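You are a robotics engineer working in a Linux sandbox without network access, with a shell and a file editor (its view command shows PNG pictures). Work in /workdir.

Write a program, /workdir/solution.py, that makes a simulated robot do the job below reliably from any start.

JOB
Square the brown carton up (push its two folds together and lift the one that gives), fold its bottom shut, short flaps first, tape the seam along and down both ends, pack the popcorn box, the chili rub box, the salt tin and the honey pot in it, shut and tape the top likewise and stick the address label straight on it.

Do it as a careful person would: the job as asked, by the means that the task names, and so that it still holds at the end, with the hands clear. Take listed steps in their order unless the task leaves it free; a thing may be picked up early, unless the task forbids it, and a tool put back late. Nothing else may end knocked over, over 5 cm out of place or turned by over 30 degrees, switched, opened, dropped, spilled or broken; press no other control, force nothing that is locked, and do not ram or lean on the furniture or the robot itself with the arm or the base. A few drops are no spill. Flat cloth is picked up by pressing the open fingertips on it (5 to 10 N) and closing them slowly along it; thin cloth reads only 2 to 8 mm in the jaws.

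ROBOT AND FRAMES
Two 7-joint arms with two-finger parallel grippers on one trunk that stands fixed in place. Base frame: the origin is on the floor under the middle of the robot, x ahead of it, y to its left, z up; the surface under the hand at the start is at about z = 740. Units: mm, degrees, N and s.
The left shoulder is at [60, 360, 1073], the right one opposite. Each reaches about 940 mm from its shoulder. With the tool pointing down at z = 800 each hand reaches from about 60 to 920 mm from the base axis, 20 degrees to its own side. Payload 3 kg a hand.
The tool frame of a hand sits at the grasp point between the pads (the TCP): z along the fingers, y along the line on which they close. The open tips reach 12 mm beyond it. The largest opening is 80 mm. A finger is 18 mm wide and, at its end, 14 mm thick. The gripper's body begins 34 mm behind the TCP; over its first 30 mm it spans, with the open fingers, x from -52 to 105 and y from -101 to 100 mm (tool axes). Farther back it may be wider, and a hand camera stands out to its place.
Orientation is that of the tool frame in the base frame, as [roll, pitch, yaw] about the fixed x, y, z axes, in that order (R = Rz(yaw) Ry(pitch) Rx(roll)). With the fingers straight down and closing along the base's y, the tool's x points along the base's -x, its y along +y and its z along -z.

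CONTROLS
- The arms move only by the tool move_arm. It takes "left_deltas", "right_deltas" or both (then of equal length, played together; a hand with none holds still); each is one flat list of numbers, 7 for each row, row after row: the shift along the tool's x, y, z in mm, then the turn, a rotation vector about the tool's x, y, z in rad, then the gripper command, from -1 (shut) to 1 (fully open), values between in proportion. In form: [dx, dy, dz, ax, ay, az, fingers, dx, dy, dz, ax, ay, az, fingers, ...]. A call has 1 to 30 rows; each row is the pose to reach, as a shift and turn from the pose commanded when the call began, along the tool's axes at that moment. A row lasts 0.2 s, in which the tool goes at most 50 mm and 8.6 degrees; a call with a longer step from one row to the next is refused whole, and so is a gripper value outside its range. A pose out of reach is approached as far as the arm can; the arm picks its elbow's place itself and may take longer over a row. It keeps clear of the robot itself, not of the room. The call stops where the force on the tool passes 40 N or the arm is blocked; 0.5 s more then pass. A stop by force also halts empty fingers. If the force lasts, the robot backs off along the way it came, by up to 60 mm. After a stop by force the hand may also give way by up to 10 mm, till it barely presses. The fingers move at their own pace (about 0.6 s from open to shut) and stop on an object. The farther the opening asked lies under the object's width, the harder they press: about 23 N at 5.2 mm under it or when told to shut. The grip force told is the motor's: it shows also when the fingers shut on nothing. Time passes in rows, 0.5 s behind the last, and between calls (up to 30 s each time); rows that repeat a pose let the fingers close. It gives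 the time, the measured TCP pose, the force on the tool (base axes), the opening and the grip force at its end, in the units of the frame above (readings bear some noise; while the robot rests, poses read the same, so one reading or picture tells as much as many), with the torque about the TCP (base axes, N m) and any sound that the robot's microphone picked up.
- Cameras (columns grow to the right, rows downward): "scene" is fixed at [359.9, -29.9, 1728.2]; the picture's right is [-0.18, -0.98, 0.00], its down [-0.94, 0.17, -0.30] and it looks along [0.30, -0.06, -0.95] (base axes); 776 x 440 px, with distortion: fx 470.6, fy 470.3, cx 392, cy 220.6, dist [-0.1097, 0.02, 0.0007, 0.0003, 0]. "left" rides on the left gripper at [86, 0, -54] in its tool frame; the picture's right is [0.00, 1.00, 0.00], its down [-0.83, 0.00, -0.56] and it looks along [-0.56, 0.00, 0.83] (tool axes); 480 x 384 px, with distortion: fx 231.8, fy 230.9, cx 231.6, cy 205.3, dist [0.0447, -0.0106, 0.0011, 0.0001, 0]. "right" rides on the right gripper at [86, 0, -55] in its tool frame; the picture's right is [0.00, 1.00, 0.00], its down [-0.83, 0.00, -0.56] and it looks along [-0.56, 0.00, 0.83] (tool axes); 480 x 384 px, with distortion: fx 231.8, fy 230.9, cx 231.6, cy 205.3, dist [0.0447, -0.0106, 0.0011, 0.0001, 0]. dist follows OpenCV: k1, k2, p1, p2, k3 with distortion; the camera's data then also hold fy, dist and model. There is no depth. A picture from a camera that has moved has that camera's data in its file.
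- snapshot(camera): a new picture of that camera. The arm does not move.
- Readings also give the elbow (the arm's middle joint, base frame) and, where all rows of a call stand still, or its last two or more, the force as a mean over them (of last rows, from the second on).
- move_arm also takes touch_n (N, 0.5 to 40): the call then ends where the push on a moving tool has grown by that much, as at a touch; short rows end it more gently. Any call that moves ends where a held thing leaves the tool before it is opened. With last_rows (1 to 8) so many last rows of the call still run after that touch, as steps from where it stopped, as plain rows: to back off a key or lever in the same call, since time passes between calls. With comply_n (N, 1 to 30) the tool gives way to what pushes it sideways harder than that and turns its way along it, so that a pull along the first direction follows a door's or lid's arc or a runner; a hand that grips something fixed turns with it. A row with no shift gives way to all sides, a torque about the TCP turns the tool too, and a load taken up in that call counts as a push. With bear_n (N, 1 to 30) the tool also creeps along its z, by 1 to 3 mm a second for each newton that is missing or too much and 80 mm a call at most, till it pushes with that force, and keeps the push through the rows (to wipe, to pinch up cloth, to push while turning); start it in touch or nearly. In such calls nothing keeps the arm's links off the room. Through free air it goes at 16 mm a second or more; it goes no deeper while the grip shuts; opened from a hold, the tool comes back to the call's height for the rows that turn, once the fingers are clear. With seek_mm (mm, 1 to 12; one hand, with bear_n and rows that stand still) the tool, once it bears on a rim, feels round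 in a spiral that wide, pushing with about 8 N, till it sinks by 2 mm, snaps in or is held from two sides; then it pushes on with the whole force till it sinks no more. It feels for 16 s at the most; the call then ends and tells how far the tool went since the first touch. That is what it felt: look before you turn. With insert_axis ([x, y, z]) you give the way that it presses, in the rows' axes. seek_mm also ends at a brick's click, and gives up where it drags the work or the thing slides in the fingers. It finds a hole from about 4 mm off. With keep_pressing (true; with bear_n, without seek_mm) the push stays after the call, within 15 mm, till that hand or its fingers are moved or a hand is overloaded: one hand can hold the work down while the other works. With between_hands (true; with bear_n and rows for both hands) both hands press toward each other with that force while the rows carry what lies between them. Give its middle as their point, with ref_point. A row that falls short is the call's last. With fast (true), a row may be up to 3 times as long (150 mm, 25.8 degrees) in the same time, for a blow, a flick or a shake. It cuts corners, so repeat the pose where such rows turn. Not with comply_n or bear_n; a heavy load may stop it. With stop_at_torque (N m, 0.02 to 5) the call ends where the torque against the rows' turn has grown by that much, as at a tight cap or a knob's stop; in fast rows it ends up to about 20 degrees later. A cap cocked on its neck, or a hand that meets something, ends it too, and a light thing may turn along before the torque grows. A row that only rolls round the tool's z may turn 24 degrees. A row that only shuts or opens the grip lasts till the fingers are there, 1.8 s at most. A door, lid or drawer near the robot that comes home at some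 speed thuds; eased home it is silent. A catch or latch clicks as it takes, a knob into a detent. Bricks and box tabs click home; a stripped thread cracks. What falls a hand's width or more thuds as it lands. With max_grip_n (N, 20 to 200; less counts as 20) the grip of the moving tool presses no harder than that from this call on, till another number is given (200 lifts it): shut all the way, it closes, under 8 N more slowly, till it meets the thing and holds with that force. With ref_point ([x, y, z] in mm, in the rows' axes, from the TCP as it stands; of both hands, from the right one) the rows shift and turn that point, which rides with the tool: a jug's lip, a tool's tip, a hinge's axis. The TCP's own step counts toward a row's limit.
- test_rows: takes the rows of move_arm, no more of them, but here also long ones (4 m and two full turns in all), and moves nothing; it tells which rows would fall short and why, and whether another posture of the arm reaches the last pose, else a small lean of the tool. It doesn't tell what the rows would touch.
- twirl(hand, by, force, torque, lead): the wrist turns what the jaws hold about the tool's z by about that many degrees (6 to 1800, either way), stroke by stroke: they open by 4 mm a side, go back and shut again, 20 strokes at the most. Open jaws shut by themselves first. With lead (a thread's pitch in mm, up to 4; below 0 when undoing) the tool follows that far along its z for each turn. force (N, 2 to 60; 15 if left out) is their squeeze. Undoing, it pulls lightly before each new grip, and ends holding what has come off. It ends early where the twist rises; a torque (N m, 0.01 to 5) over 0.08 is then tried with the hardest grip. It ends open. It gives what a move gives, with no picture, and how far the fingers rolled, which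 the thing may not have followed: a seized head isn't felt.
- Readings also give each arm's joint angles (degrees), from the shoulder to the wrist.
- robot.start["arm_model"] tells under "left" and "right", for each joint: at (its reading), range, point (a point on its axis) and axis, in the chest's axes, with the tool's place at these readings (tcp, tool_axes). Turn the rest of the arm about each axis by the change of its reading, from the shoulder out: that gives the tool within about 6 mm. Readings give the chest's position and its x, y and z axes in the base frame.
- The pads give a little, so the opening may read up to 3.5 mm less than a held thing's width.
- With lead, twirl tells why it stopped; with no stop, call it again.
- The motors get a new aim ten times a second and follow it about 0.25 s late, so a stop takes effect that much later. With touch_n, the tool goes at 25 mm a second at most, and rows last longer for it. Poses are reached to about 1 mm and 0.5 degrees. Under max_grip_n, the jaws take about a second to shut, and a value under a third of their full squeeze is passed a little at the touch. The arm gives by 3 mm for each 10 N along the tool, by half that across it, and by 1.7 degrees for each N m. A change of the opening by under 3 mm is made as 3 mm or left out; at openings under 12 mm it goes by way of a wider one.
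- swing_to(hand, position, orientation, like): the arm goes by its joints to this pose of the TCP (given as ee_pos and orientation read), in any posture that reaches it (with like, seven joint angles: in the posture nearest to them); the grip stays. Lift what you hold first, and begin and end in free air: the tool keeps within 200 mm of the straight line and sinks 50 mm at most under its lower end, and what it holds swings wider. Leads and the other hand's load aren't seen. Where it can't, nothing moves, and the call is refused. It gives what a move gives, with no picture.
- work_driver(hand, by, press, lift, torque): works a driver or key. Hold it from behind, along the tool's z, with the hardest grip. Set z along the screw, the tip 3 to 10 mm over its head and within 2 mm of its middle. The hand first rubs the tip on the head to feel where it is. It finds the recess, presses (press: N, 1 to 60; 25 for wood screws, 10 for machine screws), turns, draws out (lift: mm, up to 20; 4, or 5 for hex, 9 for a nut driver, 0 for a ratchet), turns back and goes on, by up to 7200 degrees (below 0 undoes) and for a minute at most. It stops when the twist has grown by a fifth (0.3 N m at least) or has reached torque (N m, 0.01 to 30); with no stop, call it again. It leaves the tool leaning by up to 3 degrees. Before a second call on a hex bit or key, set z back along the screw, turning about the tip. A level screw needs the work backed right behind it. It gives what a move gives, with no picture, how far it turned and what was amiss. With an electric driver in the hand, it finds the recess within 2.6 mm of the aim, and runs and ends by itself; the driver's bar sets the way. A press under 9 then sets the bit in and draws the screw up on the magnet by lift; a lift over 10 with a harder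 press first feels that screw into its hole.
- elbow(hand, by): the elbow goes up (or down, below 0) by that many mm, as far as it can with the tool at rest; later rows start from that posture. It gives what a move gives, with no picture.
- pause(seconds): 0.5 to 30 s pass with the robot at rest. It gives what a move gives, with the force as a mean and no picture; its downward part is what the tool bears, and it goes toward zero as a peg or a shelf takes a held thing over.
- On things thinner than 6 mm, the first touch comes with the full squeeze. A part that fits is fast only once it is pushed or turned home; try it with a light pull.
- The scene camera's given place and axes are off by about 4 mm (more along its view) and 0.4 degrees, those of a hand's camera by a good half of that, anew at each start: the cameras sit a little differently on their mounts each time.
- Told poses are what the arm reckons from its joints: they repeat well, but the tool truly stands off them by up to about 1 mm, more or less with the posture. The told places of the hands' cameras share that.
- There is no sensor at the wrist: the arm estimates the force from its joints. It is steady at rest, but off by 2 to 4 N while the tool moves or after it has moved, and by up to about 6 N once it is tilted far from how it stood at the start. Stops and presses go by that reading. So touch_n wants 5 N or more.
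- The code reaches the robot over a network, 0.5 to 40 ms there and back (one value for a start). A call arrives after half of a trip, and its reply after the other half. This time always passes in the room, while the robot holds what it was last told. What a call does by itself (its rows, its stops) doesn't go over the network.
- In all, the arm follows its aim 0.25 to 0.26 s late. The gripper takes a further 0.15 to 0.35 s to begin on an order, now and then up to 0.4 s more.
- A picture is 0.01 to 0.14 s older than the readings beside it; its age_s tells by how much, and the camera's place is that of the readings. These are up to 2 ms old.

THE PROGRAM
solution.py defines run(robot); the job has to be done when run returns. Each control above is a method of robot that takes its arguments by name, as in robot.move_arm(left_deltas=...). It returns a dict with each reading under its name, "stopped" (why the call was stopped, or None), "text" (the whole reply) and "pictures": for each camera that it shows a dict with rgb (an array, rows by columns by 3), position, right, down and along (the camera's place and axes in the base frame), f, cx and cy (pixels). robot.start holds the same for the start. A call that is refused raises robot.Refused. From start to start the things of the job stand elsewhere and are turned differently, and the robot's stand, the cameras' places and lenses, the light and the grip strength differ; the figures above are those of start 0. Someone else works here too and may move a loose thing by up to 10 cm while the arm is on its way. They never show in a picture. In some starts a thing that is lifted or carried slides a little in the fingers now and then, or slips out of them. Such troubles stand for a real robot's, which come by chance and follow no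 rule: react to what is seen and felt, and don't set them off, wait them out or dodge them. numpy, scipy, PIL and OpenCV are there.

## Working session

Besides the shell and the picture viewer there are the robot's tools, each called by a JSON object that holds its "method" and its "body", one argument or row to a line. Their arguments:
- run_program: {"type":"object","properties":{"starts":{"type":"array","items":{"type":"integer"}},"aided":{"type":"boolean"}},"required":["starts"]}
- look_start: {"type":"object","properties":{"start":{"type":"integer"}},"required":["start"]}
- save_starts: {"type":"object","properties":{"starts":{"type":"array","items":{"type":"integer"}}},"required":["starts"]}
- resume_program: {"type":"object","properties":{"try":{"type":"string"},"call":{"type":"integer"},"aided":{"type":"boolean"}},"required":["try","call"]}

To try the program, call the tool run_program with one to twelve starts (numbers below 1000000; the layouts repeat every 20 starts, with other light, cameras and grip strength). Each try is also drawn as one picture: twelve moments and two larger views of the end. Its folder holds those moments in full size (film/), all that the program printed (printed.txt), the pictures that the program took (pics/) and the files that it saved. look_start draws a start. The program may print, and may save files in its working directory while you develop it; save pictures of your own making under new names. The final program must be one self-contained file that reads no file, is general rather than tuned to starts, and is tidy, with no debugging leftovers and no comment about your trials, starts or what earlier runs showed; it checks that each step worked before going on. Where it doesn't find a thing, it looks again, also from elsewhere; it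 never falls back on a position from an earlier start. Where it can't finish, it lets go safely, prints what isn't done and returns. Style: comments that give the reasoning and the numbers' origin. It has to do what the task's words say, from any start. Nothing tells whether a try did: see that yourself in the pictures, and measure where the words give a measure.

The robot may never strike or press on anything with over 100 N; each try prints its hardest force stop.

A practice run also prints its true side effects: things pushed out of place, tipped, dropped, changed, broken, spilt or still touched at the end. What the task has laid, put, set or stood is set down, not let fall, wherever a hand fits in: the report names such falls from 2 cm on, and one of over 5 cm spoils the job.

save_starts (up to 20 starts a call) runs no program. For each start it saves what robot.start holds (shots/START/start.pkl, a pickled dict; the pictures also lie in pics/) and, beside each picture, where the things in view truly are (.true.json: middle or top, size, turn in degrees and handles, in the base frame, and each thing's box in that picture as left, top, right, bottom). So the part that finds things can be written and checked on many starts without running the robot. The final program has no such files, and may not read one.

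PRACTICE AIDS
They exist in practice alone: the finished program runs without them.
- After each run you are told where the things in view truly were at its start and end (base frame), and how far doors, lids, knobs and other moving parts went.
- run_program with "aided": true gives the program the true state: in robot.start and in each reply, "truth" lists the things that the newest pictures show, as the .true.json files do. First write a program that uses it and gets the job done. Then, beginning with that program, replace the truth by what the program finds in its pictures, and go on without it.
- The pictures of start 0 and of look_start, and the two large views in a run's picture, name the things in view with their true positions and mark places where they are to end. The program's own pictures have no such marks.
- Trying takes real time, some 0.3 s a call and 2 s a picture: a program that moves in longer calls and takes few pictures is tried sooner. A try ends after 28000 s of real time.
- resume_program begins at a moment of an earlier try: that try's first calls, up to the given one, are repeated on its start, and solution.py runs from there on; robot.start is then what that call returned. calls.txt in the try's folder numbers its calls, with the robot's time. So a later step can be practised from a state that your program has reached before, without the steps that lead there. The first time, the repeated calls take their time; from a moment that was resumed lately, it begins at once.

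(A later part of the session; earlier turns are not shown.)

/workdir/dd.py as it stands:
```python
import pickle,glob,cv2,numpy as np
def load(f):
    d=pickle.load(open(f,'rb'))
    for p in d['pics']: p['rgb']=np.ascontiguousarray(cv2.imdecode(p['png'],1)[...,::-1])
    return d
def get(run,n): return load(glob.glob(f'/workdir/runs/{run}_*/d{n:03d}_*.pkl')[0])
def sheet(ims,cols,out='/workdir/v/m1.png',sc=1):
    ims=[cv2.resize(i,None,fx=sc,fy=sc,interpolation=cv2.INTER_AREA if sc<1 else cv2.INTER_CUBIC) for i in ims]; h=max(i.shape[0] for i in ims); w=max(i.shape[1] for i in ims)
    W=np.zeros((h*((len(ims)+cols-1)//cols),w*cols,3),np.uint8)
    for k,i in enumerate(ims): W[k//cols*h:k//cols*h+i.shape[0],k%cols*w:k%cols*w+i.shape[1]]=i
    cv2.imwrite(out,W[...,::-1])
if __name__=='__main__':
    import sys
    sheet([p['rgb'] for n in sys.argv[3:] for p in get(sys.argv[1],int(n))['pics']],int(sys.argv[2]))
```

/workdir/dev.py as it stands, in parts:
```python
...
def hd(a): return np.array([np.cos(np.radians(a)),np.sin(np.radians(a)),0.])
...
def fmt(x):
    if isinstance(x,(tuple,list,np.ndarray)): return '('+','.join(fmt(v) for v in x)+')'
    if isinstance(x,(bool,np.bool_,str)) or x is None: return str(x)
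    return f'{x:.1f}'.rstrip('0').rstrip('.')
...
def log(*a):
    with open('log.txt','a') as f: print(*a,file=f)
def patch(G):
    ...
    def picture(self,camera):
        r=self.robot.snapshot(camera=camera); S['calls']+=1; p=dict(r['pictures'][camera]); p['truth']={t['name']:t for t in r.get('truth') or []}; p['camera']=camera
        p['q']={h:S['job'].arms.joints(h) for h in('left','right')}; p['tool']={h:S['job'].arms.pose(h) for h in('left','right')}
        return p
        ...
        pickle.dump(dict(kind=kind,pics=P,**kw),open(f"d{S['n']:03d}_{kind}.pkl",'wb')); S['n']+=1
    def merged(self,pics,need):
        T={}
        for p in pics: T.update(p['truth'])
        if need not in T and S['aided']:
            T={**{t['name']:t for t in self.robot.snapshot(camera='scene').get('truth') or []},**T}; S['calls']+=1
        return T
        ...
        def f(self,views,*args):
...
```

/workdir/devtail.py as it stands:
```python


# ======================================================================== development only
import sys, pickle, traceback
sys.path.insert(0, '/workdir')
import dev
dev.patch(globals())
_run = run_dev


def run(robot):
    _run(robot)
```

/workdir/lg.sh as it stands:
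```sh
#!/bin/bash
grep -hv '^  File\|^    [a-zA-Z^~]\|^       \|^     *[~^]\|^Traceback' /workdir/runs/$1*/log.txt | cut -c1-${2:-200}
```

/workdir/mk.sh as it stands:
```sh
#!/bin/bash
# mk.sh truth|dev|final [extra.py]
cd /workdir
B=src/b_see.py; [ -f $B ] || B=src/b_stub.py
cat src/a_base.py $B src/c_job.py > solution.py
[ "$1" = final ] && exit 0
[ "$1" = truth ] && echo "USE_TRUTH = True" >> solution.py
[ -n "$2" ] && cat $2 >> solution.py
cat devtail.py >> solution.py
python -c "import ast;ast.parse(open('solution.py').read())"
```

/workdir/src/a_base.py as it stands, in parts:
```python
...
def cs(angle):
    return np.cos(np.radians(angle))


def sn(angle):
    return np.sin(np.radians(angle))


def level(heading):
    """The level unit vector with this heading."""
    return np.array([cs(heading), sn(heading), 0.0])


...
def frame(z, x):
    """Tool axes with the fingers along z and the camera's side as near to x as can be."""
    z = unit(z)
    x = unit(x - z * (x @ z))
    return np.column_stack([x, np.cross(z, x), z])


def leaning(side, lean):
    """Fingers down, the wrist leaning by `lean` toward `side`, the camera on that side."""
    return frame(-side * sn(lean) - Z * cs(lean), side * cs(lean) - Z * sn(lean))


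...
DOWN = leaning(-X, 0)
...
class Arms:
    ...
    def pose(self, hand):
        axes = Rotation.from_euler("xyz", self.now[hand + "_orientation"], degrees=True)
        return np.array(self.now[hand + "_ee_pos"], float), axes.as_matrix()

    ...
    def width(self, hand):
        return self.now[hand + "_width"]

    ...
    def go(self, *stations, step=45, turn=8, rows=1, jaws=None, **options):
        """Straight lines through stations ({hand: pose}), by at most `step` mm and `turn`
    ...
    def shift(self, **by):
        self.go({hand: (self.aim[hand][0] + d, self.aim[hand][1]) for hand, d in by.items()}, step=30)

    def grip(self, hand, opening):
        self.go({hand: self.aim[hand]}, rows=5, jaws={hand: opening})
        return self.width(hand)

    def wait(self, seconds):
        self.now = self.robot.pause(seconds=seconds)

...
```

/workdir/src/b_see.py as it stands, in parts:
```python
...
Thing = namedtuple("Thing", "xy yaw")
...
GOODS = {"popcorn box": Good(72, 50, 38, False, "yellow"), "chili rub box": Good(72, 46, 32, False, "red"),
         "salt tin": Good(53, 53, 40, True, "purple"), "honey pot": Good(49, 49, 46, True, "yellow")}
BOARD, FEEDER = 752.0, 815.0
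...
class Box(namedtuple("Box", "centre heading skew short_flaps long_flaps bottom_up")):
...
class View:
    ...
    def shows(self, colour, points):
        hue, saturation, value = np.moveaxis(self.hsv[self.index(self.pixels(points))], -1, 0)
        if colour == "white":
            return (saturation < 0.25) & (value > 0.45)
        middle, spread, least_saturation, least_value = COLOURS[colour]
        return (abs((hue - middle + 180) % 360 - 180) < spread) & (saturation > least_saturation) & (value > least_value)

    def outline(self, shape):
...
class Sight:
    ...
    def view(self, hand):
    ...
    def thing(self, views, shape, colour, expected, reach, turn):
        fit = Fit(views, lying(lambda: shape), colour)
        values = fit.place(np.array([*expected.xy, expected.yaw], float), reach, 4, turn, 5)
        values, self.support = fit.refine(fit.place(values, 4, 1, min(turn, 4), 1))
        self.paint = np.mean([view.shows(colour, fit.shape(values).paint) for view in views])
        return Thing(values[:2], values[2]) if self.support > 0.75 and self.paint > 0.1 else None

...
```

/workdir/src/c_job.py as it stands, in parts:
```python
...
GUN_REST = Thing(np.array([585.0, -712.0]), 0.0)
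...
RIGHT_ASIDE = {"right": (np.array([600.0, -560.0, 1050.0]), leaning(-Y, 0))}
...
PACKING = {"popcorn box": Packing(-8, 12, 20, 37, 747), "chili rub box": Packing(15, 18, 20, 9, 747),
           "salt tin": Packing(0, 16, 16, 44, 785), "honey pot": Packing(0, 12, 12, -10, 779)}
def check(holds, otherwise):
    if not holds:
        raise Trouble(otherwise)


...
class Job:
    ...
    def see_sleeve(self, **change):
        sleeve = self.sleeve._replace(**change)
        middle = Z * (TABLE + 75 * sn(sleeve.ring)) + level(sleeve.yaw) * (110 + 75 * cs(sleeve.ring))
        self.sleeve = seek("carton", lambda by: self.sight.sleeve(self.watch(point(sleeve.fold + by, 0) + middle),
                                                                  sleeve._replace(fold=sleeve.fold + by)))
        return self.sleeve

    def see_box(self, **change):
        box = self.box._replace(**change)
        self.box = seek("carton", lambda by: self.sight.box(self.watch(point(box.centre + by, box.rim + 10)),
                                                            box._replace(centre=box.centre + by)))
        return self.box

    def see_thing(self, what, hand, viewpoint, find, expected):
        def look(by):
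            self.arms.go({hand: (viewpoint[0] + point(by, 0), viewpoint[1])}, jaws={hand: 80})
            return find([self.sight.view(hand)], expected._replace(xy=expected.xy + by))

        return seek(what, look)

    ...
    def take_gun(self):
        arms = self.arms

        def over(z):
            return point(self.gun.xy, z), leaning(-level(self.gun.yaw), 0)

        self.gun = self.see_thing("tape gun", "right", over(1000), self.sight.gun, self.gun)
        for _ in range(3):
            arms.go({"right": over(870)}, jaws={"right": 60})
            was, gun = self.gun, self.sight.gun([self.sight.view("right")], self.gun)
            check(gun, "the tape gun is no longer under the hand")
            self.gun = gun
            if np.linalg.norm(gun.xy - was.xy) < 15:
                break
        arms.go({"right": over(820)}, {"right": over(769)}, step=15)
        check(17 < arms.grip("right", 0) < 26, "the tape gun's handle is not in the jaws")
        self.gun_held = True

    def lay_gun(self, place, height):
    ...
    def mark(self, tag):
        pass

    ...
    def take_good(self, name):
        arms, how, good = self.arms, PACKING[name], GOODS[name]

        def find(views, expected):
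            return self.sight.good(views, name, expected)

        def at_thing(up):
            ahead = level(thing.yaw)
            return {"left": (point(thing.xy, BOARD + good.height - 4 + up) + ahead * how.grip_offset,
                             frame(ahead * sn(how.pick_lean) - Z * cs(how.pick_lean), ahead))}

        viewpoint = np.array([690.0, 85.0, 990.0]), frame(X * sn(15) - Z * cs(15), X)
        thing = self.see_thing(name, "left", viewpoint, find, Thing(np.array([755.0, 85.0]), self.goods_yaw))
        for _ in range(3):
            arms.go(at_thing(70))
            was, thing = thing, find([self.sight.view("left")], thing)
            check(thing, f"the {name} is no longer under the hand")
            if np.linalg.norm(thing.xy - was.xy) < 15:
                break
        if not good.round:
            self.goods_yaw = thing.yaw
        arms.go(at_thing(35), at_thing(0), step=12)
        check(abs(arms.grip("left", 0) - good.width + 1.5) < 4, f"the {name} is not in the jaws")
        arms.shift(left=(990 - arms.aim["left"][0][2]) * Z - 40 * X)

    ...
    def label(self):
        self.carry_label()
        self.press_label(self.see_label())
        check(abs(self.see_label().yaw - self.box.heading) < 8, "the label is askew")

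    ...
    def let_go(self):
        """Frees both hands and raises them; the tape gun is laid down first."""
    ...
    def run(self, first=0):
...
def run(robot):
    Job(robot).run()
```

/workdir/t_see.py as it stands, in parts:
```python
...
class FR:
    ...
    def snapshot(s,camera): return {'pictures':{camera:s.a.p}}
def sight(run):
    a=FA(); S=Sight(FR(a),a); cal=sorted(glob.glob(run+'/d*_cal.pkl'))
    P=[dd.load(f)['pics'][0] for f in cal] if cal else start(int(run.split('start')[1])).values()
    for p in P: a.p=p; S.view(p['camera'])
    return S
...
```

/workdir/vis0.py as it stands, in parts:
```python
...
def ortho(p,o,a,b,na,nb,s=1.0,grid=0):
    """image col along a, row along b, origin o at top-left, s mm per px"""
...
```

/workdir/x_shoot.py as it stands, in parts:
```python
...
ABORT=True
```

```bash
cd /workdir; ./lg.sh 060 190 | grep -v '^      q'; ls runs/060*/ | tail -22 | tr '\n' ' '
```

```text
   mount right (-1.5,-1.3,0.1)
[2] d1 gun  ((617.9,-559.8),-5.4) ERR (-0.7,-1.3,-0.4) s1.00 p1.00
[4] d2 gun  ((618.3,-559.2),-5.1) ERR (-0.3,-0.7,-0.1) s0.94 p1.00
   mount left (-0.6,-2.9,0.5)
[16] d4 sleeve  ((615.9,-78.1),-97,1.6) ERR (-1.5,-0.3,0,-0.4) s0.82
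   feel drag_sleeve -4 (3.3,5.2,9.2)
[26] d5 sleeve  ((555.4,-198.3),-59.8,2) ERR (-1.6,2.5,0.2,-0) s0.81
   feel pop_sleeve 12 (6.8,11.4,18.6,21.9,29.3)
[39] d6 sleeve  ((551,-197),-59.2,13.6) ERR (-3,0.7,0.8,-0.6) s0.82
[52] d7 sleeve  ((552.1,-200.9),-59.3,89.3) ERR (-1.9,-1.2,0.7,1) s0.79
[64] d8 box  ((591.9,-215.3),56.8,-14.3,(-0.3,-0.1),(0,-0.2),True) ERR (-1.7,-0.4,-0.2,-0.2,-0.3,0,-0.1,-0.2) s0.68
[72] d9 box  ((589.2,-220),57.2,-0.5,(97.6,87.2),(0.3,0.1),True) ERR (-0.9,0.3,0.2,-0.1,0.4,0.5,0.2,0.1) s0.73
[81] d10 box  ((604.1,-216.1),10.3,-0.9,(99,88),(-0.9,0.2),True) ERR (-1.4,-0.4,0.3,-0.3,1.9,1.4,-1,0.1) s0.84
[89] d11 box  ((603.7,-215.7),10.3,-0.8,(90,90),(51.7,52.7),True) ERR (-0.6,0.1,0.3,-0,-7.1,2.3,-0.9,0) s0.90
   feel tape_seam -13 (17.3,20.1)
[96] d12 gun  ((585.4,-714.1),-0.7) ERR None s0.99 p1.00
[98] d13 gun  ((585.7,-714),-0.6) ERR (-0.3,-1,-0.6) s0.96 p1.00
   [104] free L (1,0.1,20.2) R (-2.8,2.8,-4.9) w 79.2 21.9
      in hand red tape gun (-40.6,17.5,0.4) -170.0 90
   feel tape_seam -120 (6.3)
   feel tape_seam 9 (8.4)
   [111] top L (1.5,0.2,18.2) R (-1,1.1,3.9) w 79.2 21.9
   [112] mid L (1.4,0.7,18.3) R (-0.9,1.1,5.3) w 79.5 21.9
   feel tape_seam -11 (15.3,16.8)
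   [118] round L (-4.1,1.3,18.1) R (-1.1,1.4,-3.6) w 80.1 21.9
   [119] down L (-0.5,2.1,17.2) R (-9.3,0.7,-3) w 80.1 21.9
   [120] 50 L (0.5,1.2,16.1) R (-5.2,1.3,-3.1) w 80.1 21.9
   [121] tape_seam:842 STOP None ['heard: snap']
   [121] 42 L (-0.4,1.8,16.9) R (-4.2,0.7,-2.7) w 80.1 21.9
   [125] cut L (0.3,1.8,0.3) R (-2,-0.4,-4.3) w 80.1 21.9
      in hand red tape gun (-39.8,16.8,1) 0.0 1
[135] d16 box  ((605.6,-214.1),11.6,-2,(90,90),(90,90),True) ERR (-1,0.4,0.6,-1.2,-7,-0.3,-0.3,-0.2) s0.71
   feel flip_box 71 (4.1,8.9,12.2,15.9)
[155] d17 box  ((620.1,-339.7),-0.4,0.6,(0,2),(-3.8,0.6),False) ERR (-2,-0.9,-0.4,-0.2,0,2,-3.6,-0.2) s0.79
[165] d18 box  ((600.3,-239.1),54.9,0.4,(-0.5,0.3),(0.1,0.1),False) ERR (-1.2,-1,-0.1,-0.4,-0.5,0.3,0.3,0) s0.70
[173] d19 box  ((599.3,-237.2),55.3,0.7,(-0.5,-0.4),(-71.6,-70.1),False) ERR (-1.2,0.9,0.3,-0.1,-0.5,-0.4,1,2) s0.83
[176] d20 good popcorn box None ERR ((711,8),-2) s0.92 p0.00
[178] d21 good popcorn box ((711.1,6.8),-2.4) ERR (0.1,-1.2,-0.4) s1.00 p0.11
[180] d22 good popcorn box ((710.8,6.2),-2.2) ERR (-0.2,-1.8,-0.2) s0.97 p0.78
   [184] popcorn box L (0.3,1.2,-0.7) R (-1,0.7,1.8) w 71.7 79.8
      in hand popcorn box (5.4,-1,15.8) -125.0 8
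   [188] stow_good:894 STOP stopped in row 9 (left hand): the force on the tool changed by as much as was asked; the commanded pose now lies on the row's line, as far along as the tool got [
   [188] touched L (1,1.1,0.8) R (-1.6,1.4,2) w 71.7 79.8
   [190] packed L (-1.1,-0.1,-0.3) R (-1.2,0.7,1) w 80.1 79.8
[195] d25 good chili rub box ((715.9,110.4),-2.8) ERR (-0.1,-3.6,-0.8) s1.00 p0.56
[197] d26 good chili rub box ((715.3,111.5),-2.6) ERR (-0.7,-2.5,-0.6) s0.99 p0.33
   [201] chili rub box L (1,0.9,-0.1) R (-1.6,-0.5,-0.1) w 71.7 79.8
      in hand chili rub box (-17.4,-1.2,5.5) -125.0 2
   [205] stow_good:894 STOP stopped in row 9 (left hand): the force on the tool changed by as much as was asked; the commanded pose now lies on the row's line, as far along as the tool got [
   [205] touched L (2,1.2,1.8) R (-1.4,-0.8,1.5) w 71.7 79.8
   [207] packed L (-0.1,2.3,0.4) R (-1.5,0.1,-0.5) w 80.1 79.8
[212] d29 good salt tin ((806.9,3.8),-3.9) ERR (-0.1,-3.2,-1.9) s1.00 p1.00
[214] d30 good salt tin ((807.3,4.8),-8.7) ERR (0.3,-2.2,-6.7) s0.94 p0.70
   [218] salt tin L (-0.9,0.8,0.3) R (-3.5,-0.7,0.8) w 51.6 79.8
      in hand salt tin (-5,-1.4,14.2) -118.0 0
   [222] stow_good:894 STOP stopped in row 9 (left hand): the force on the tool changed by as much as was asked; the commanded pose now lies on the row's line, as far along as the tool got [
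   [222] touched L (-0.8,0.6,1.1) R (-4,-1.5,-0.1) w 51.6 79.8
   [224] packed L (1.4,0.7,-1.4) R (-3.5,-1.1,-0.2) w 79.5 79.8
[229] d33 good honey pot ((810.3,104.4),-1) ERR (-0.7,-2.6,1) s1.00 p0.80
[231] d34 good honey pot ((812.1,104.5),-2.9) ERR (1.1,-2.5,-0.9) s1.00 p0.50
LET GO Trouble('the honey pot is not in the jaws')
EXC SystemError('abort') ['run:1058', 'insist:1049', 'let_go2:85']
real 1122 cpu 22
d019_box.pkl d020_good.pkl d021_good.pkl d022_good.pkl d023_mark.pkl d024_mark.pkl d025_good.pkl d026_good.pkl d027_mark.pkl d028_mark.pkl d029_good.pkl d030_good.pkl d031_mark.pkl d032_mark.pkl d033_good.pkl d034_good.pkl film film.png log.txt pics printed.txt solution.py 
```

```bash
cd /workdir && python dd.py 060 4 20 21 22 26 23 27 31 32 30 34; tail -8 runs/060*/calls.txt
```

```text
226 429.9 s snapshot
227 430.6 s move_arm
228 432.7 s move_arm
229 432.7 s snapshot
230 434.3 s move_arm
231 434.3 s snapshot
232 436.1 s move_arm
233 438.3 s move_arm
```

View /workdir/v/m1.png

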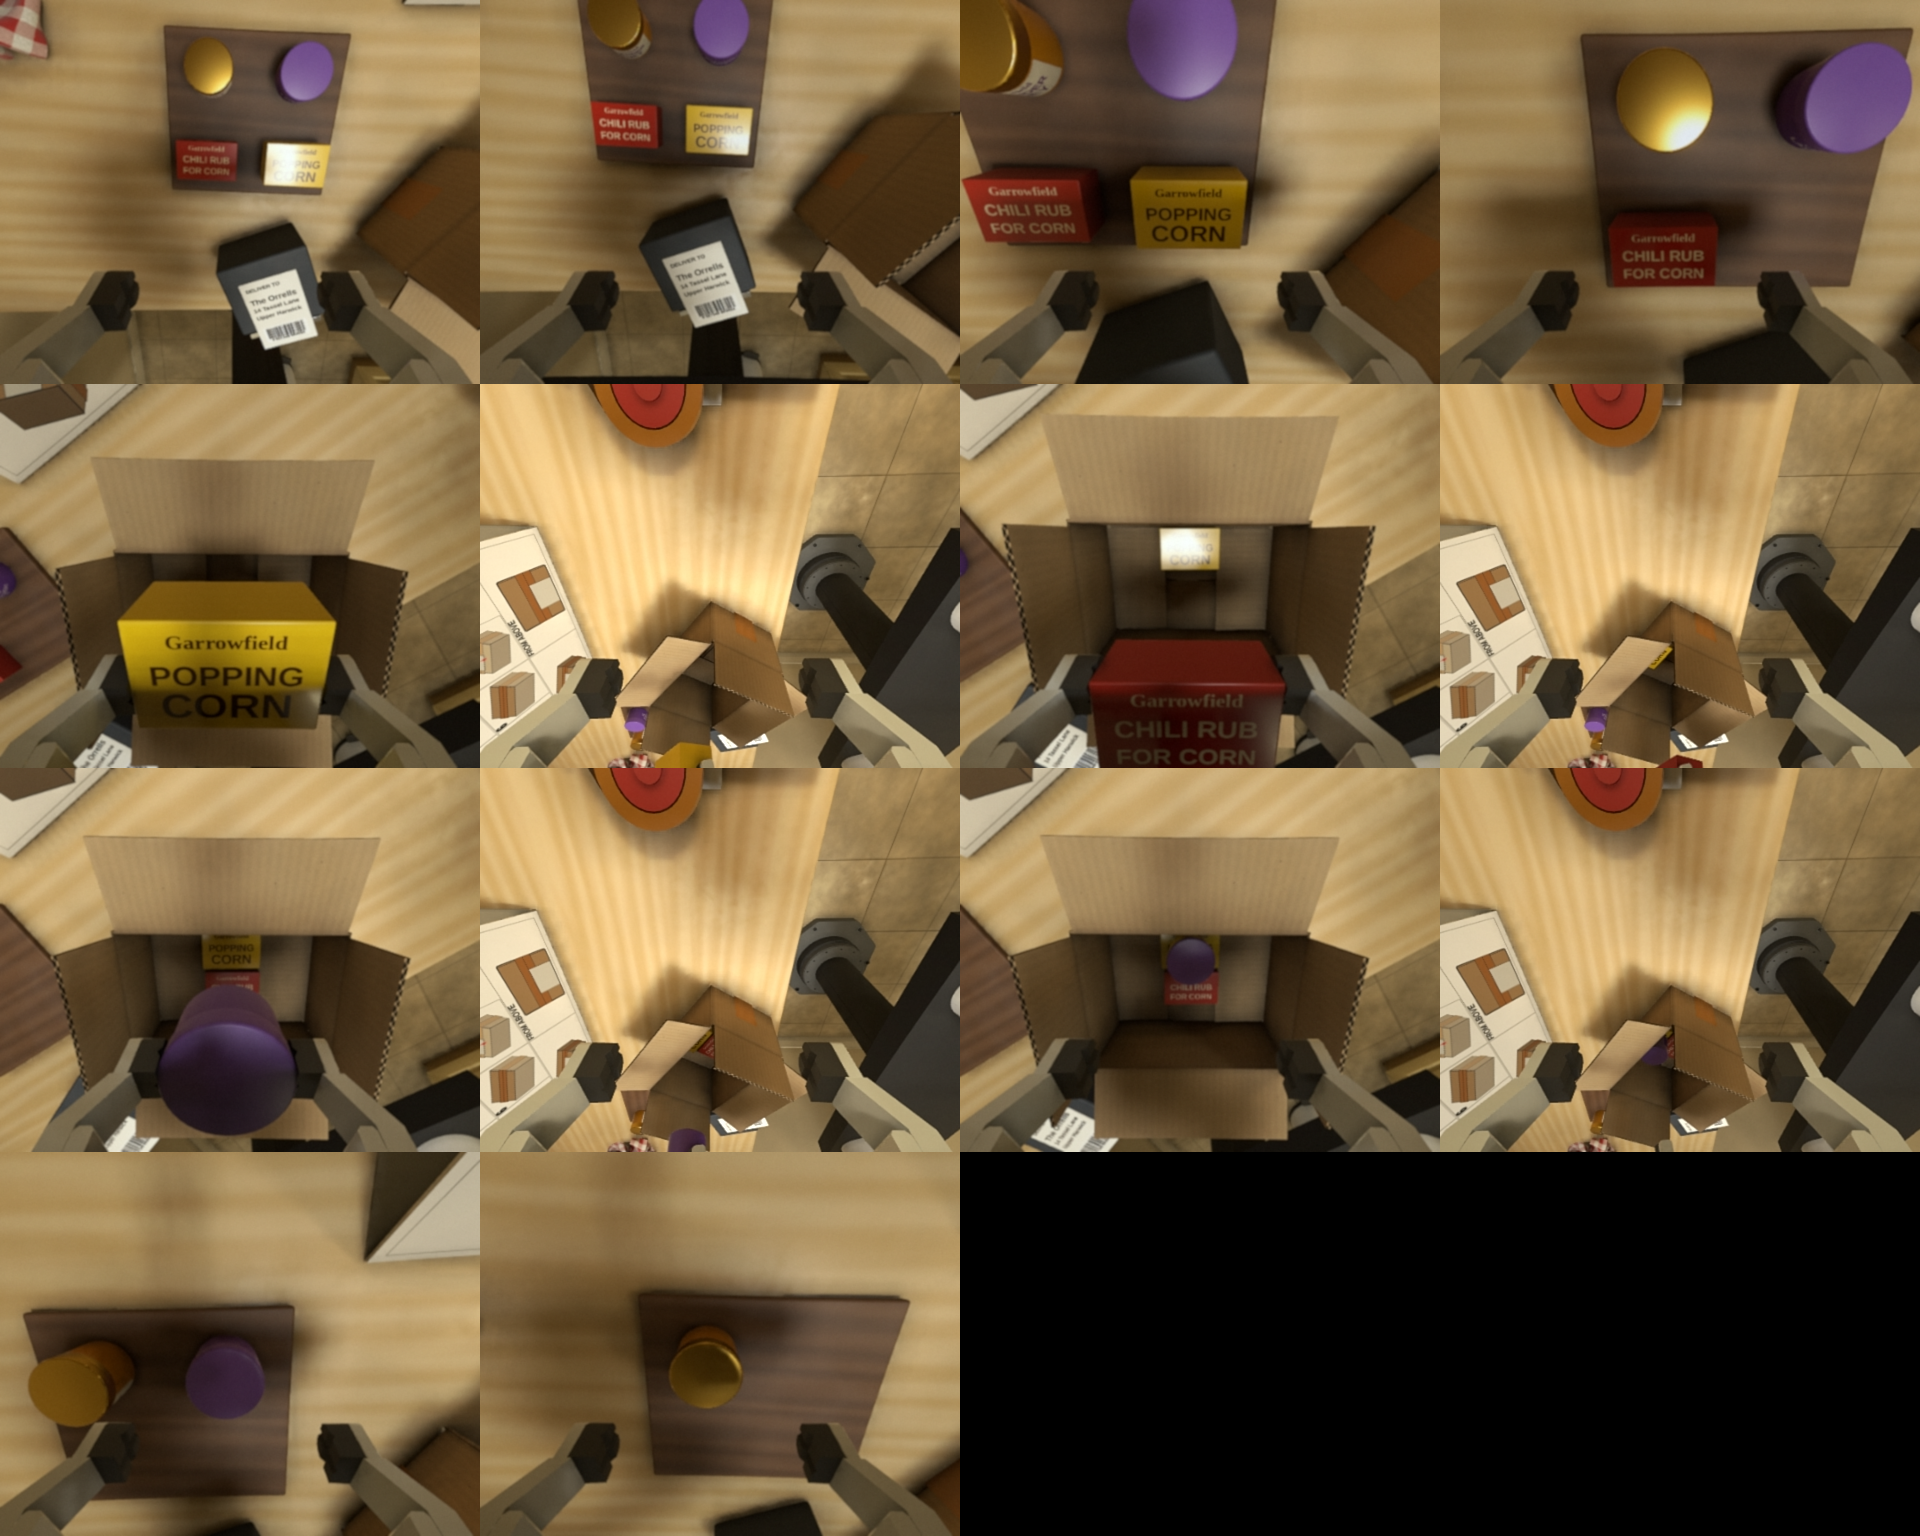

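```bash
cd /workdir && python - <<'E'
import dd,vis0,numpy as np,cv2
from dev import hd
ims=[]
for r,n in (('059',18),('060',18)):
    d=dd.get(r,n); c,h=d['true'][:2]
    for p,s in zip(d['pics'],(1,-1)):
        o=np.array([*c,860])+s*113.5*hd(h)-90*hd(h+90)
        im=vis0.ortho(p,o,hd(h+90),[0,0,-1],180,130,0.4,10); ims.append((255*(im/255)**.55).astype(np.uint8))
dd.sheet(ims,4)
E
```

```text
(no output)
```

View /workdir/v/m1.png

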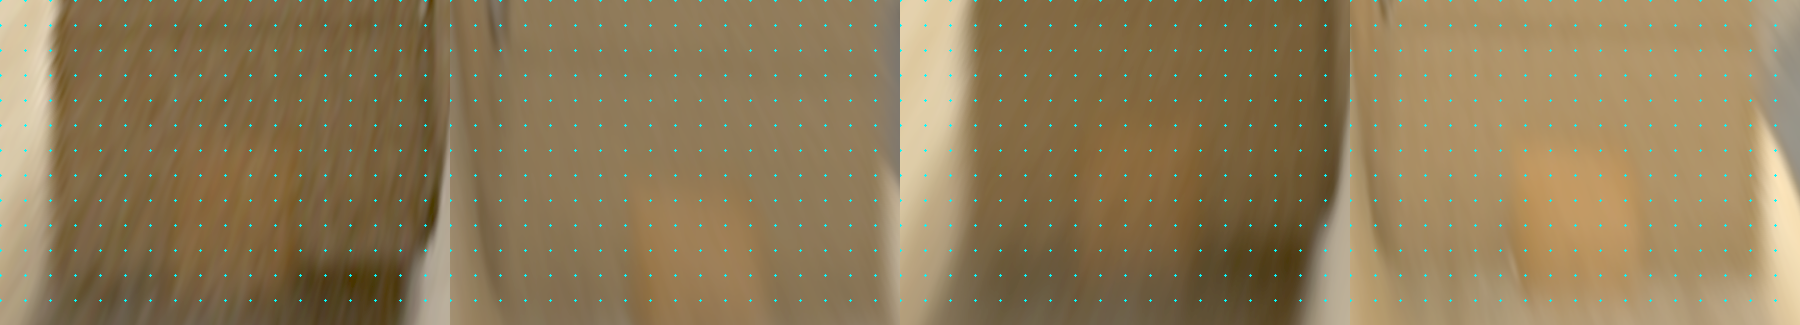

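```bash
cd /workdir && python - <<'E'
s=open('src/b_see.py').read()
s=s.replace('''        return (abs((hue - middle + 180) % 360 - 180) < spread) & (saturation > least_saturation) & (value > least_value)
''','''        glare = (value > 0.9) & (colour == "yellow")
        return (abs((hue - middle + 180) % 360 - 180) < spread) & ((saturation > least_saturation) | glare) & (value > least_value)
''')
s=s.replace("return Thing(values[:2], values[2]) if self.support","return Thing(values[:2], values[2] if turn else expected.yaw) if self.support")
open('src/b_see.py','w').write(s)
s=open('src/c_job.py').read()
s=s.replace('''        arms.go(at_thing(35), at_thing(0), step=12)
''','''        arms.go(at_thing(30), step=12)
        check(not arms.go(at_thing(0), step=5, touch_n=8), f"something is under the fingers at the {name}")
        there = find([self.sight.view("left")], thing)
        check(there and np.linalg.norm(there.xy - thing.xy) < 6, f"the {name} is not between the fingers")
''')
s=s.replace('''        arms.go({"right": over(820)}, {"right": over(769)}, step=15)
''','''        arms.go({"right": over(820)}, step=15)
        check(not arms.go({"right": over(769)}, step=5, touch_n=8), "something is under the fingers at the tape gun")
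        self.mark("gun low")
''')
open('src/c_job.py','w').write(s)
E
cat > x2.py <<'E'
SHOOT=('free','cut','label over','label near','honey pot','gun low','packed')
CALL0=233
def experiment(robot):
    global ABORT
    j=Job(robot); j.box=Box(np.array([599.3,-237.2]),55.3,0.7,(0,0),(-71,-70),False); j.gun=GUN_REST; j.gun_home=Thing(np.array([618.3,-559.2]),-5.1); j.goods_yaw=-2.6
    j.let_go(); ABORT=True; j.see_box(); j.run(11)
E
./mk.sh dev x2.py
```

```text
(no output)
```

{"method": "resume_program", "body": {
  "try": "060_start29",
  "call": 233,
  "aided": true
}}

```text
start 29: the program ran to its end; ended at 714 s after 147 calls; force stops 0; side effects: none; picture: runs/061_start29/film.png
truly, at the start (base frame, mm): brown carton middle [604.0, -187.0, 742.0], turned -97.0 degrees; popcorn box middle [711.0, 8.0, 771.0], turned -92.0 degrees; brown carton inside top [557.0, -182.0, 818.0], turned -97.0 degrees; chili rub box middle [716.0, 114.0, 768.0], turned -92.0 degrees; salt tin middle [807.0, 7.0, 772.0], turned -92.0 degrees; honey pot middle [811.0, 107.0, 775.0], turned -92.0 degrees; address label middle [519.0, 20.0, 815.0], turned -70.0 degrees; label feeder middle [544.0, 29.0, 777.0], turned -70.0 degrees; brown carton back wall middle [587.0, -336.0, 751.0], turned to 178.0 degrees (shut 90.0, open 0.0); brown carton back bottom flap middle [496.0, -325.0, 751.0], turned to 0.0 degrees (shut 90.0, open 0.0); brown carton right wall middle [582.0, -371.0, 744.0], turned to 2.0 degrees (shut 90.0, open 0.0); brown carton right bottom flap middle [496.0, -361.0, 744.0], turned to -0.0 degrees (shut 90.0, open 0.0); brown carton front bottom flap middle [513.0, -177.0, 742.0], turned to 0.0 degrees (shut 90.0, open 0.0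); brown carton back top flap middle [677.0, -347.0, 751.0], turned to 0.0 degrees (shut 90.0, open 0.0); brown carton left wall middle [608.0, -152.0, 748.0], turned to 2.0 degrees (shut 90.0, open 0.0); brown carton left bottom flap middle [521.0, -142.0, 748.0], turned to 0.0 degrees (shut 90.0, open 0.0)
truly, at the end (base frame, mm): brown carton middle [589.0, -140.0, 795.0], turned 11.0 degrees; address label middle [597.0, -180.0, 850.0], turned -80.0 degrees; brown carton front top flap middle [596.0, -178.0, 848.0], turned to 90.4 degrees (shut 90.0, open 0.0); brown carton back top flap middle [612.0, -253.0, 848.0], turned to 90.3 degrees (shut 90.0, open 0.0); brown carton right top flap middle [677.0, -202.0, 843.0], turned to 91.8 degrees (shut 90.0, open 0.0); brown carton left top flap middle [532.0, -229.0, 842.0], turned to 92.9 degrees (shut 90.0, open 0.0); brown carton back wall middle [619.0, -291.0, 795.0], turned to 90.8 degrees (shut 90.0, open 0.0); brown carton right wall middle [714.0, -195.0, 795.0], turned to 89.2 degrees (shut 90.0, open 0.0); brown carton left wall middle [494.0, -237.0, 795.0], turned to 89.2 degrees (shut 90.0, open 0.0); label feeder middle [543.0, 29.0, 777.0], turned -70.0 degrees; red tape gun middle [660.0, -546.0, 769.0], turned -5.0 degrees
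truly, parts that move: brown carton back wall turns from 90 (shut) to 0 (open) degrees: 178 at the start, 45 to 178 on the way, 90.8 at the end; brown carton back bottom flap turns from 90 (shut) to 0 (open) degrees: 0 at the start, 0 to 90.3 on the way, 90 at the end; brown carton right wall turns from 90 (shut) to 0 (open) degrees: 2 at the start, 2 to 135 on the way, 89.2 at the end; brown carton right bottom flap turns from 90 (shut) to 0 (open) degrees: -0 at the start, -0.7 to 143.3 on the way, 89.8 at the end; brown carton front bottom flap turns from 90 (shut) to 0 (open) degrees: 0 at the start, 0 to 90.4 on the way, 90 at the end; brown carton back top flap turns from 90 (shut) to 0 (open) degrees: 0 at the start, -121.1 to 90.4 on the way, 90.3 at the end; brown carton left wall turns from 90 (shut) to 0 (open) degrees: 2 at the start, 2 to 135 on the way, 89.2 at the end; brown carton left bottom flap turns from 90 (shut) to 0 (open) degrees: 0 at the start, 0 to 159.9 on the way, 92.3 at the end
The carton is packed, taped and labelled.
```

```bash
cd /workdir; ./lg.sh 061 170 | grep -v '^      q'; ls runs/061*/film
```

```text
LET GO None
   mount left (-0.8,-3,0.8)
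   mount right (-1.1,0,-0.1)
[239] d2 box  ((599.6,-237.8),55.2,0.3,(-1.3,0.5),(-72.1,-72.3),False) ERR (-0.9,0.4,0.2,-0.5,-1.3,0.5,0.5,-0.3) s0.82
[242] d3 good honey pot ((760.8,123.9),-2.6) ERR (-0.2,-3.1,-0.6) s1.00 p1.00
[244] d4 good honey pot ((761.7,123.8),-2.6) ERR (0.7,-3.2,-0.6) s1.00 p0.40
[247] d5 good honey pot ((760.9,123.9),-2.6) ERR (-0.1,-3.1,-0.6) s0.87 p0.50
   [250] honey pot L (0,1.7,-2.3) R (-1,-0.1,1.2) w 48.0 79.8
      in hand honey pot (-4.7,-0.5,20) -124.0 0
   [254] stow_good:900 STOP stopped in row 8 (left hand): the force on the tool changed by as much as was asked; the commanded pose now lies on the row's line, as far alo
   [254] touched L (-0.2,0.4,0.7) R (-1.5,-1,0) w 48.0 79.8
   [256] packed L (0.3,-1.1,-1.1) R (-1.5,-1.1,0.2) w 79.8 79.8
[261] d8 box  ((599.7,-237.4),55.2,0.5,(-0.9,0.2),(-72.4,-72.7),False) ERR (-0.8,0.8,0.2,-0.3,-0.9,0.2,0.2,-0.7) s0.81
[270] d9 box  ((600,-235.5),55,0.8,(89.6,93.2),(-72.3,-72.6),False) ERR (-0.5,0.6,0,0,-1.5,0.2,0.2,-0.6) s0.95
[278] d10 box  ((599.8,-235.4),55.2,0.3,(90,92.7),(7.1,6.7),False) ERR (-0.6,0.7,0.2,-0.5,-1.1,-0.2,-0.1,-0.6) s0.79
[287] d11 box  ((603.3,-215.6),10.3,0.6,(92.2,93.3),(6,0.5),False) ERR (-0.1,-0.2,0.3,-0.2,1.2,0.4,-1.2,0.3) s0.87
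[296] d12 box  ((602.9,-215.2),10.2,0.8,(90,90),(41.9,41.9),False) ERR (-0.4,0.2,0.2,0,-1.1,-2.9,1.1,0.7) s0.93
   feel tape_seam -13 (18.4,22.1)
[303] d13 gun  ((585.6,-714.5),-0.9) ERR None s0.99 p1.00
[305] d14 gun  ((585.9,-714.4),-0.8) ERR (-0.1,-1.4,-0.8) s0.91 p1.00
   [307] gun low L (-3.6,3.9,22.6) R (-3.4,0.7,1.1) w 78.9 60.0
      in hand red tape gun (-38.9,19.6,-0.2) 0.0 0
   [314] free L (-2.7,1.1,22.3) R (-1.9,1,-2.5) w 79.2 21.9
      in hand red tape gun (-39.7,18,-0.7) -170.0 90
   feel tape_seam -120 (6)
   feel tape_seam 9 (10.4)
   [321] top L (-2.6,0.5,22) R (-2.3,0.7,4.6) w 79.2 21.9
   [322] mid L (-2.2,0.4,21.8) R (-1.1,3.3,5.4) w 79.2 21.9
   feel tape_seam -11 (15.1,18.7)
   [328] round L (-6.8,5.1,21.1) R (-0.9,1.7,-3) w 79.8 21.9
   [329] down L (-3.7,2.6,20.1) R (-8.6,1.8,-3.1) w 79.8 21.9
   [330] 50 L (-3.9,2.6,20.2) R (-5,1.7,-4) w 79.8 21.9
   [332] tape_seam:851 STOP None ['heard: snap']
   [334] cut L (0.7,2.9,1.8) R (-2.7,1.5,-4) w 79.8 21.9
      in hand red tape gun (-40,16.9,-0.6) 0.0 1
[344] d18 box  ((604.5,-215.1),10.2,1.2,(90,90),(90,90),False) ERR (-1.1,0,-0.8,0.4,-2,-2.9,-0.5,-0.3) s0.71
[347] d19 label  ((518.2,20.4),20.2) ERR (-0.8,0.4,0.2) s1.00 p1.00
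   [350] label near L (0.2,1.2,0.2) R (-2.7,-0.2,-0.5) w 31.5 79.8
   [355] pinched L (0.5,5.3,10.1) R (-2.3,0.7,-0.5) w 0.6 79.8
   [357] label over L (0.3,2.7,-1.8) R (-2.6,0.5,1.3) w 0.3 79.8
      in hand address label (-0.3,-9.8,56.1) -80.0 40
[368] d22 box  ((603.8,-215.4),10.7,0.9,(90,90),(90,90),False) ERR (-0.9,-0.2,-0.3,0.1,-1.8,-2.9,-0.4,-0.3) s0.82
[368] d23 label  ((595.7,-178.3),10.4) ERR (-1.3,1.7,0.4) s1.00 p1.00
   feel press_label -5 (6.4,10)
[380] d24 box  ((603.8,-215.6),10.6,1.4,(90,90),(90,90),False) ERR (-0.8,-0.4,-0.4,0.6,-1.8,-2.9,-0.4,-0.3) s0.83
[380] d25 label  ((595.9,-178.8),10.2) ERR (-1.1,1.2,0.2) s1.00 p1.00
real 547 cpu 12
00_0s.png
01_22s.png
02_51s.png
03_87s.png
04_116s.png
05_163s.png
06_216s.png
07_268s.png
08_338s.png
09_470s.png
10_591s.png
11_714s.png
```

View /workdir/runs/061_start29/film.png

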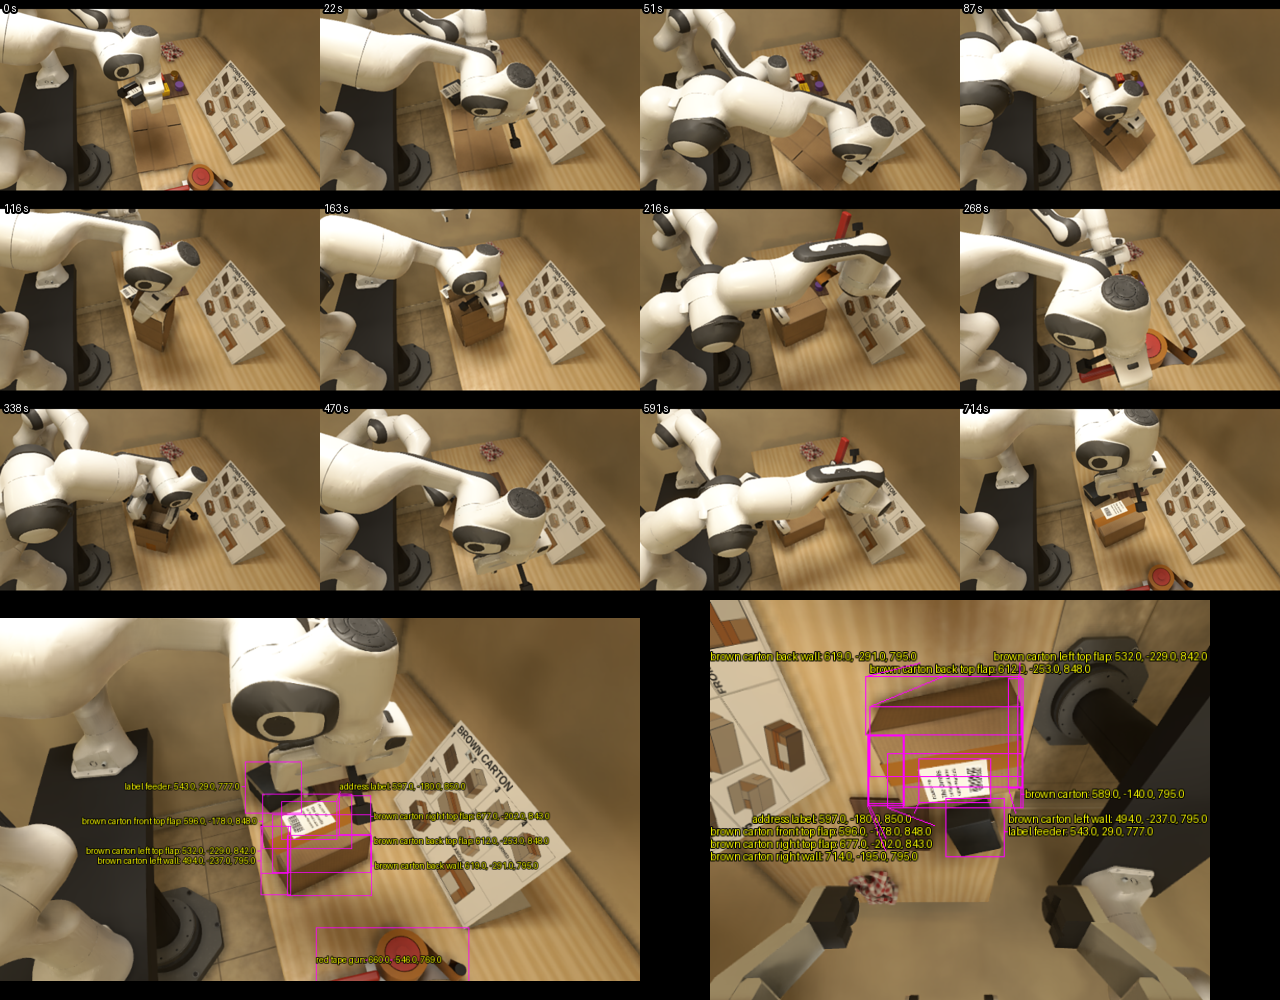

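```bash
cd /workdir && cat > x3.py <<'E'
def experiment(robot):
    j=Job(robot); a=j.arms
    def inhand(h,name,tag):
        p=j.sight.picture(h); T=p['truth']; o,R=a.pose(h); dev.SAVE('hand',[p],tag=tag,name=name,T=T,width=a.width(h))
        t=T.get(name); dev.log('     ',tag,name,'w',a.width(h),t and (dev.fmt(R.T@(t['centre']-o)),t['centre'],t.get('yaw'),t.get('tilt')))
    def guard(f,h,name):
        try: f()
        except Trouble as e:
            dev.log('TROUBLE',name,str(e)[:300],'| pose',dev.fmt(a.pose(h)[0]),'w',a.width(h),a.sounds); a.wait(1); inhand(h,name,'after')
            T={t['name']:t for t in robot.snapshot(camera='scene')['truth']}; dev.log('     scene',T.get(name)); j.let_go(); inhand(h,name,'up')
    def gun():
        j.take_gun(); home=j.gun; a.shift(right=230*Z)
        carry={"right":(np.array([520.,-560,1100]),DOWN)}
        a.go(carry,{"right":(np.array([520.,-450,1150]),frame(Y,Z))}); inhand('right','red tape gun','hang')
        a.go(carry); inhand('right','red tape gun','carry'); j.lay_gun(home,1000); a.go(RIGHT_ASIDE)
    def good(name):
        j.take_good(name); top=a.aim['left']; inhand('left',name,'lifted')
        a.go({'left':(np.array([620.,-200,990]),frame(level(-35)*sn(18)-Z*cs(18),level(-35)))},{'left':top}); inhand('left',name,'back')
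        low=top[0]+40*X; low[2]=BOARD+GOODS[name].height-4
        a.go({'left':(low+14*Z,top[1])},step=20); a.go({'left':(low-4*Z,top[1])},step=2,touch_n=6); a.grip('left',80); a.shift(left=100*Z)
    guard(gun,'right','red tape gun')
    for name in PACKING: guard(lambda: good(name),'left',name)
    j.see_thing("label", "left", (np.array([540.0, 110.0, 1010.0]), leaning(Y, 0)), lambda v,e: j.sight.label(v,e,FEEDER), Thing(np.array([530.0, 50.0]), 0.0))
    j.see_sleeve()
E
sed -i "s/^    def merged(self,pics,need):/    globals()['SAVE']=save\n    def merged(self,pics,need):/" dev.py; ./mk.sh dev x3.py
```

```text
(no output)
```

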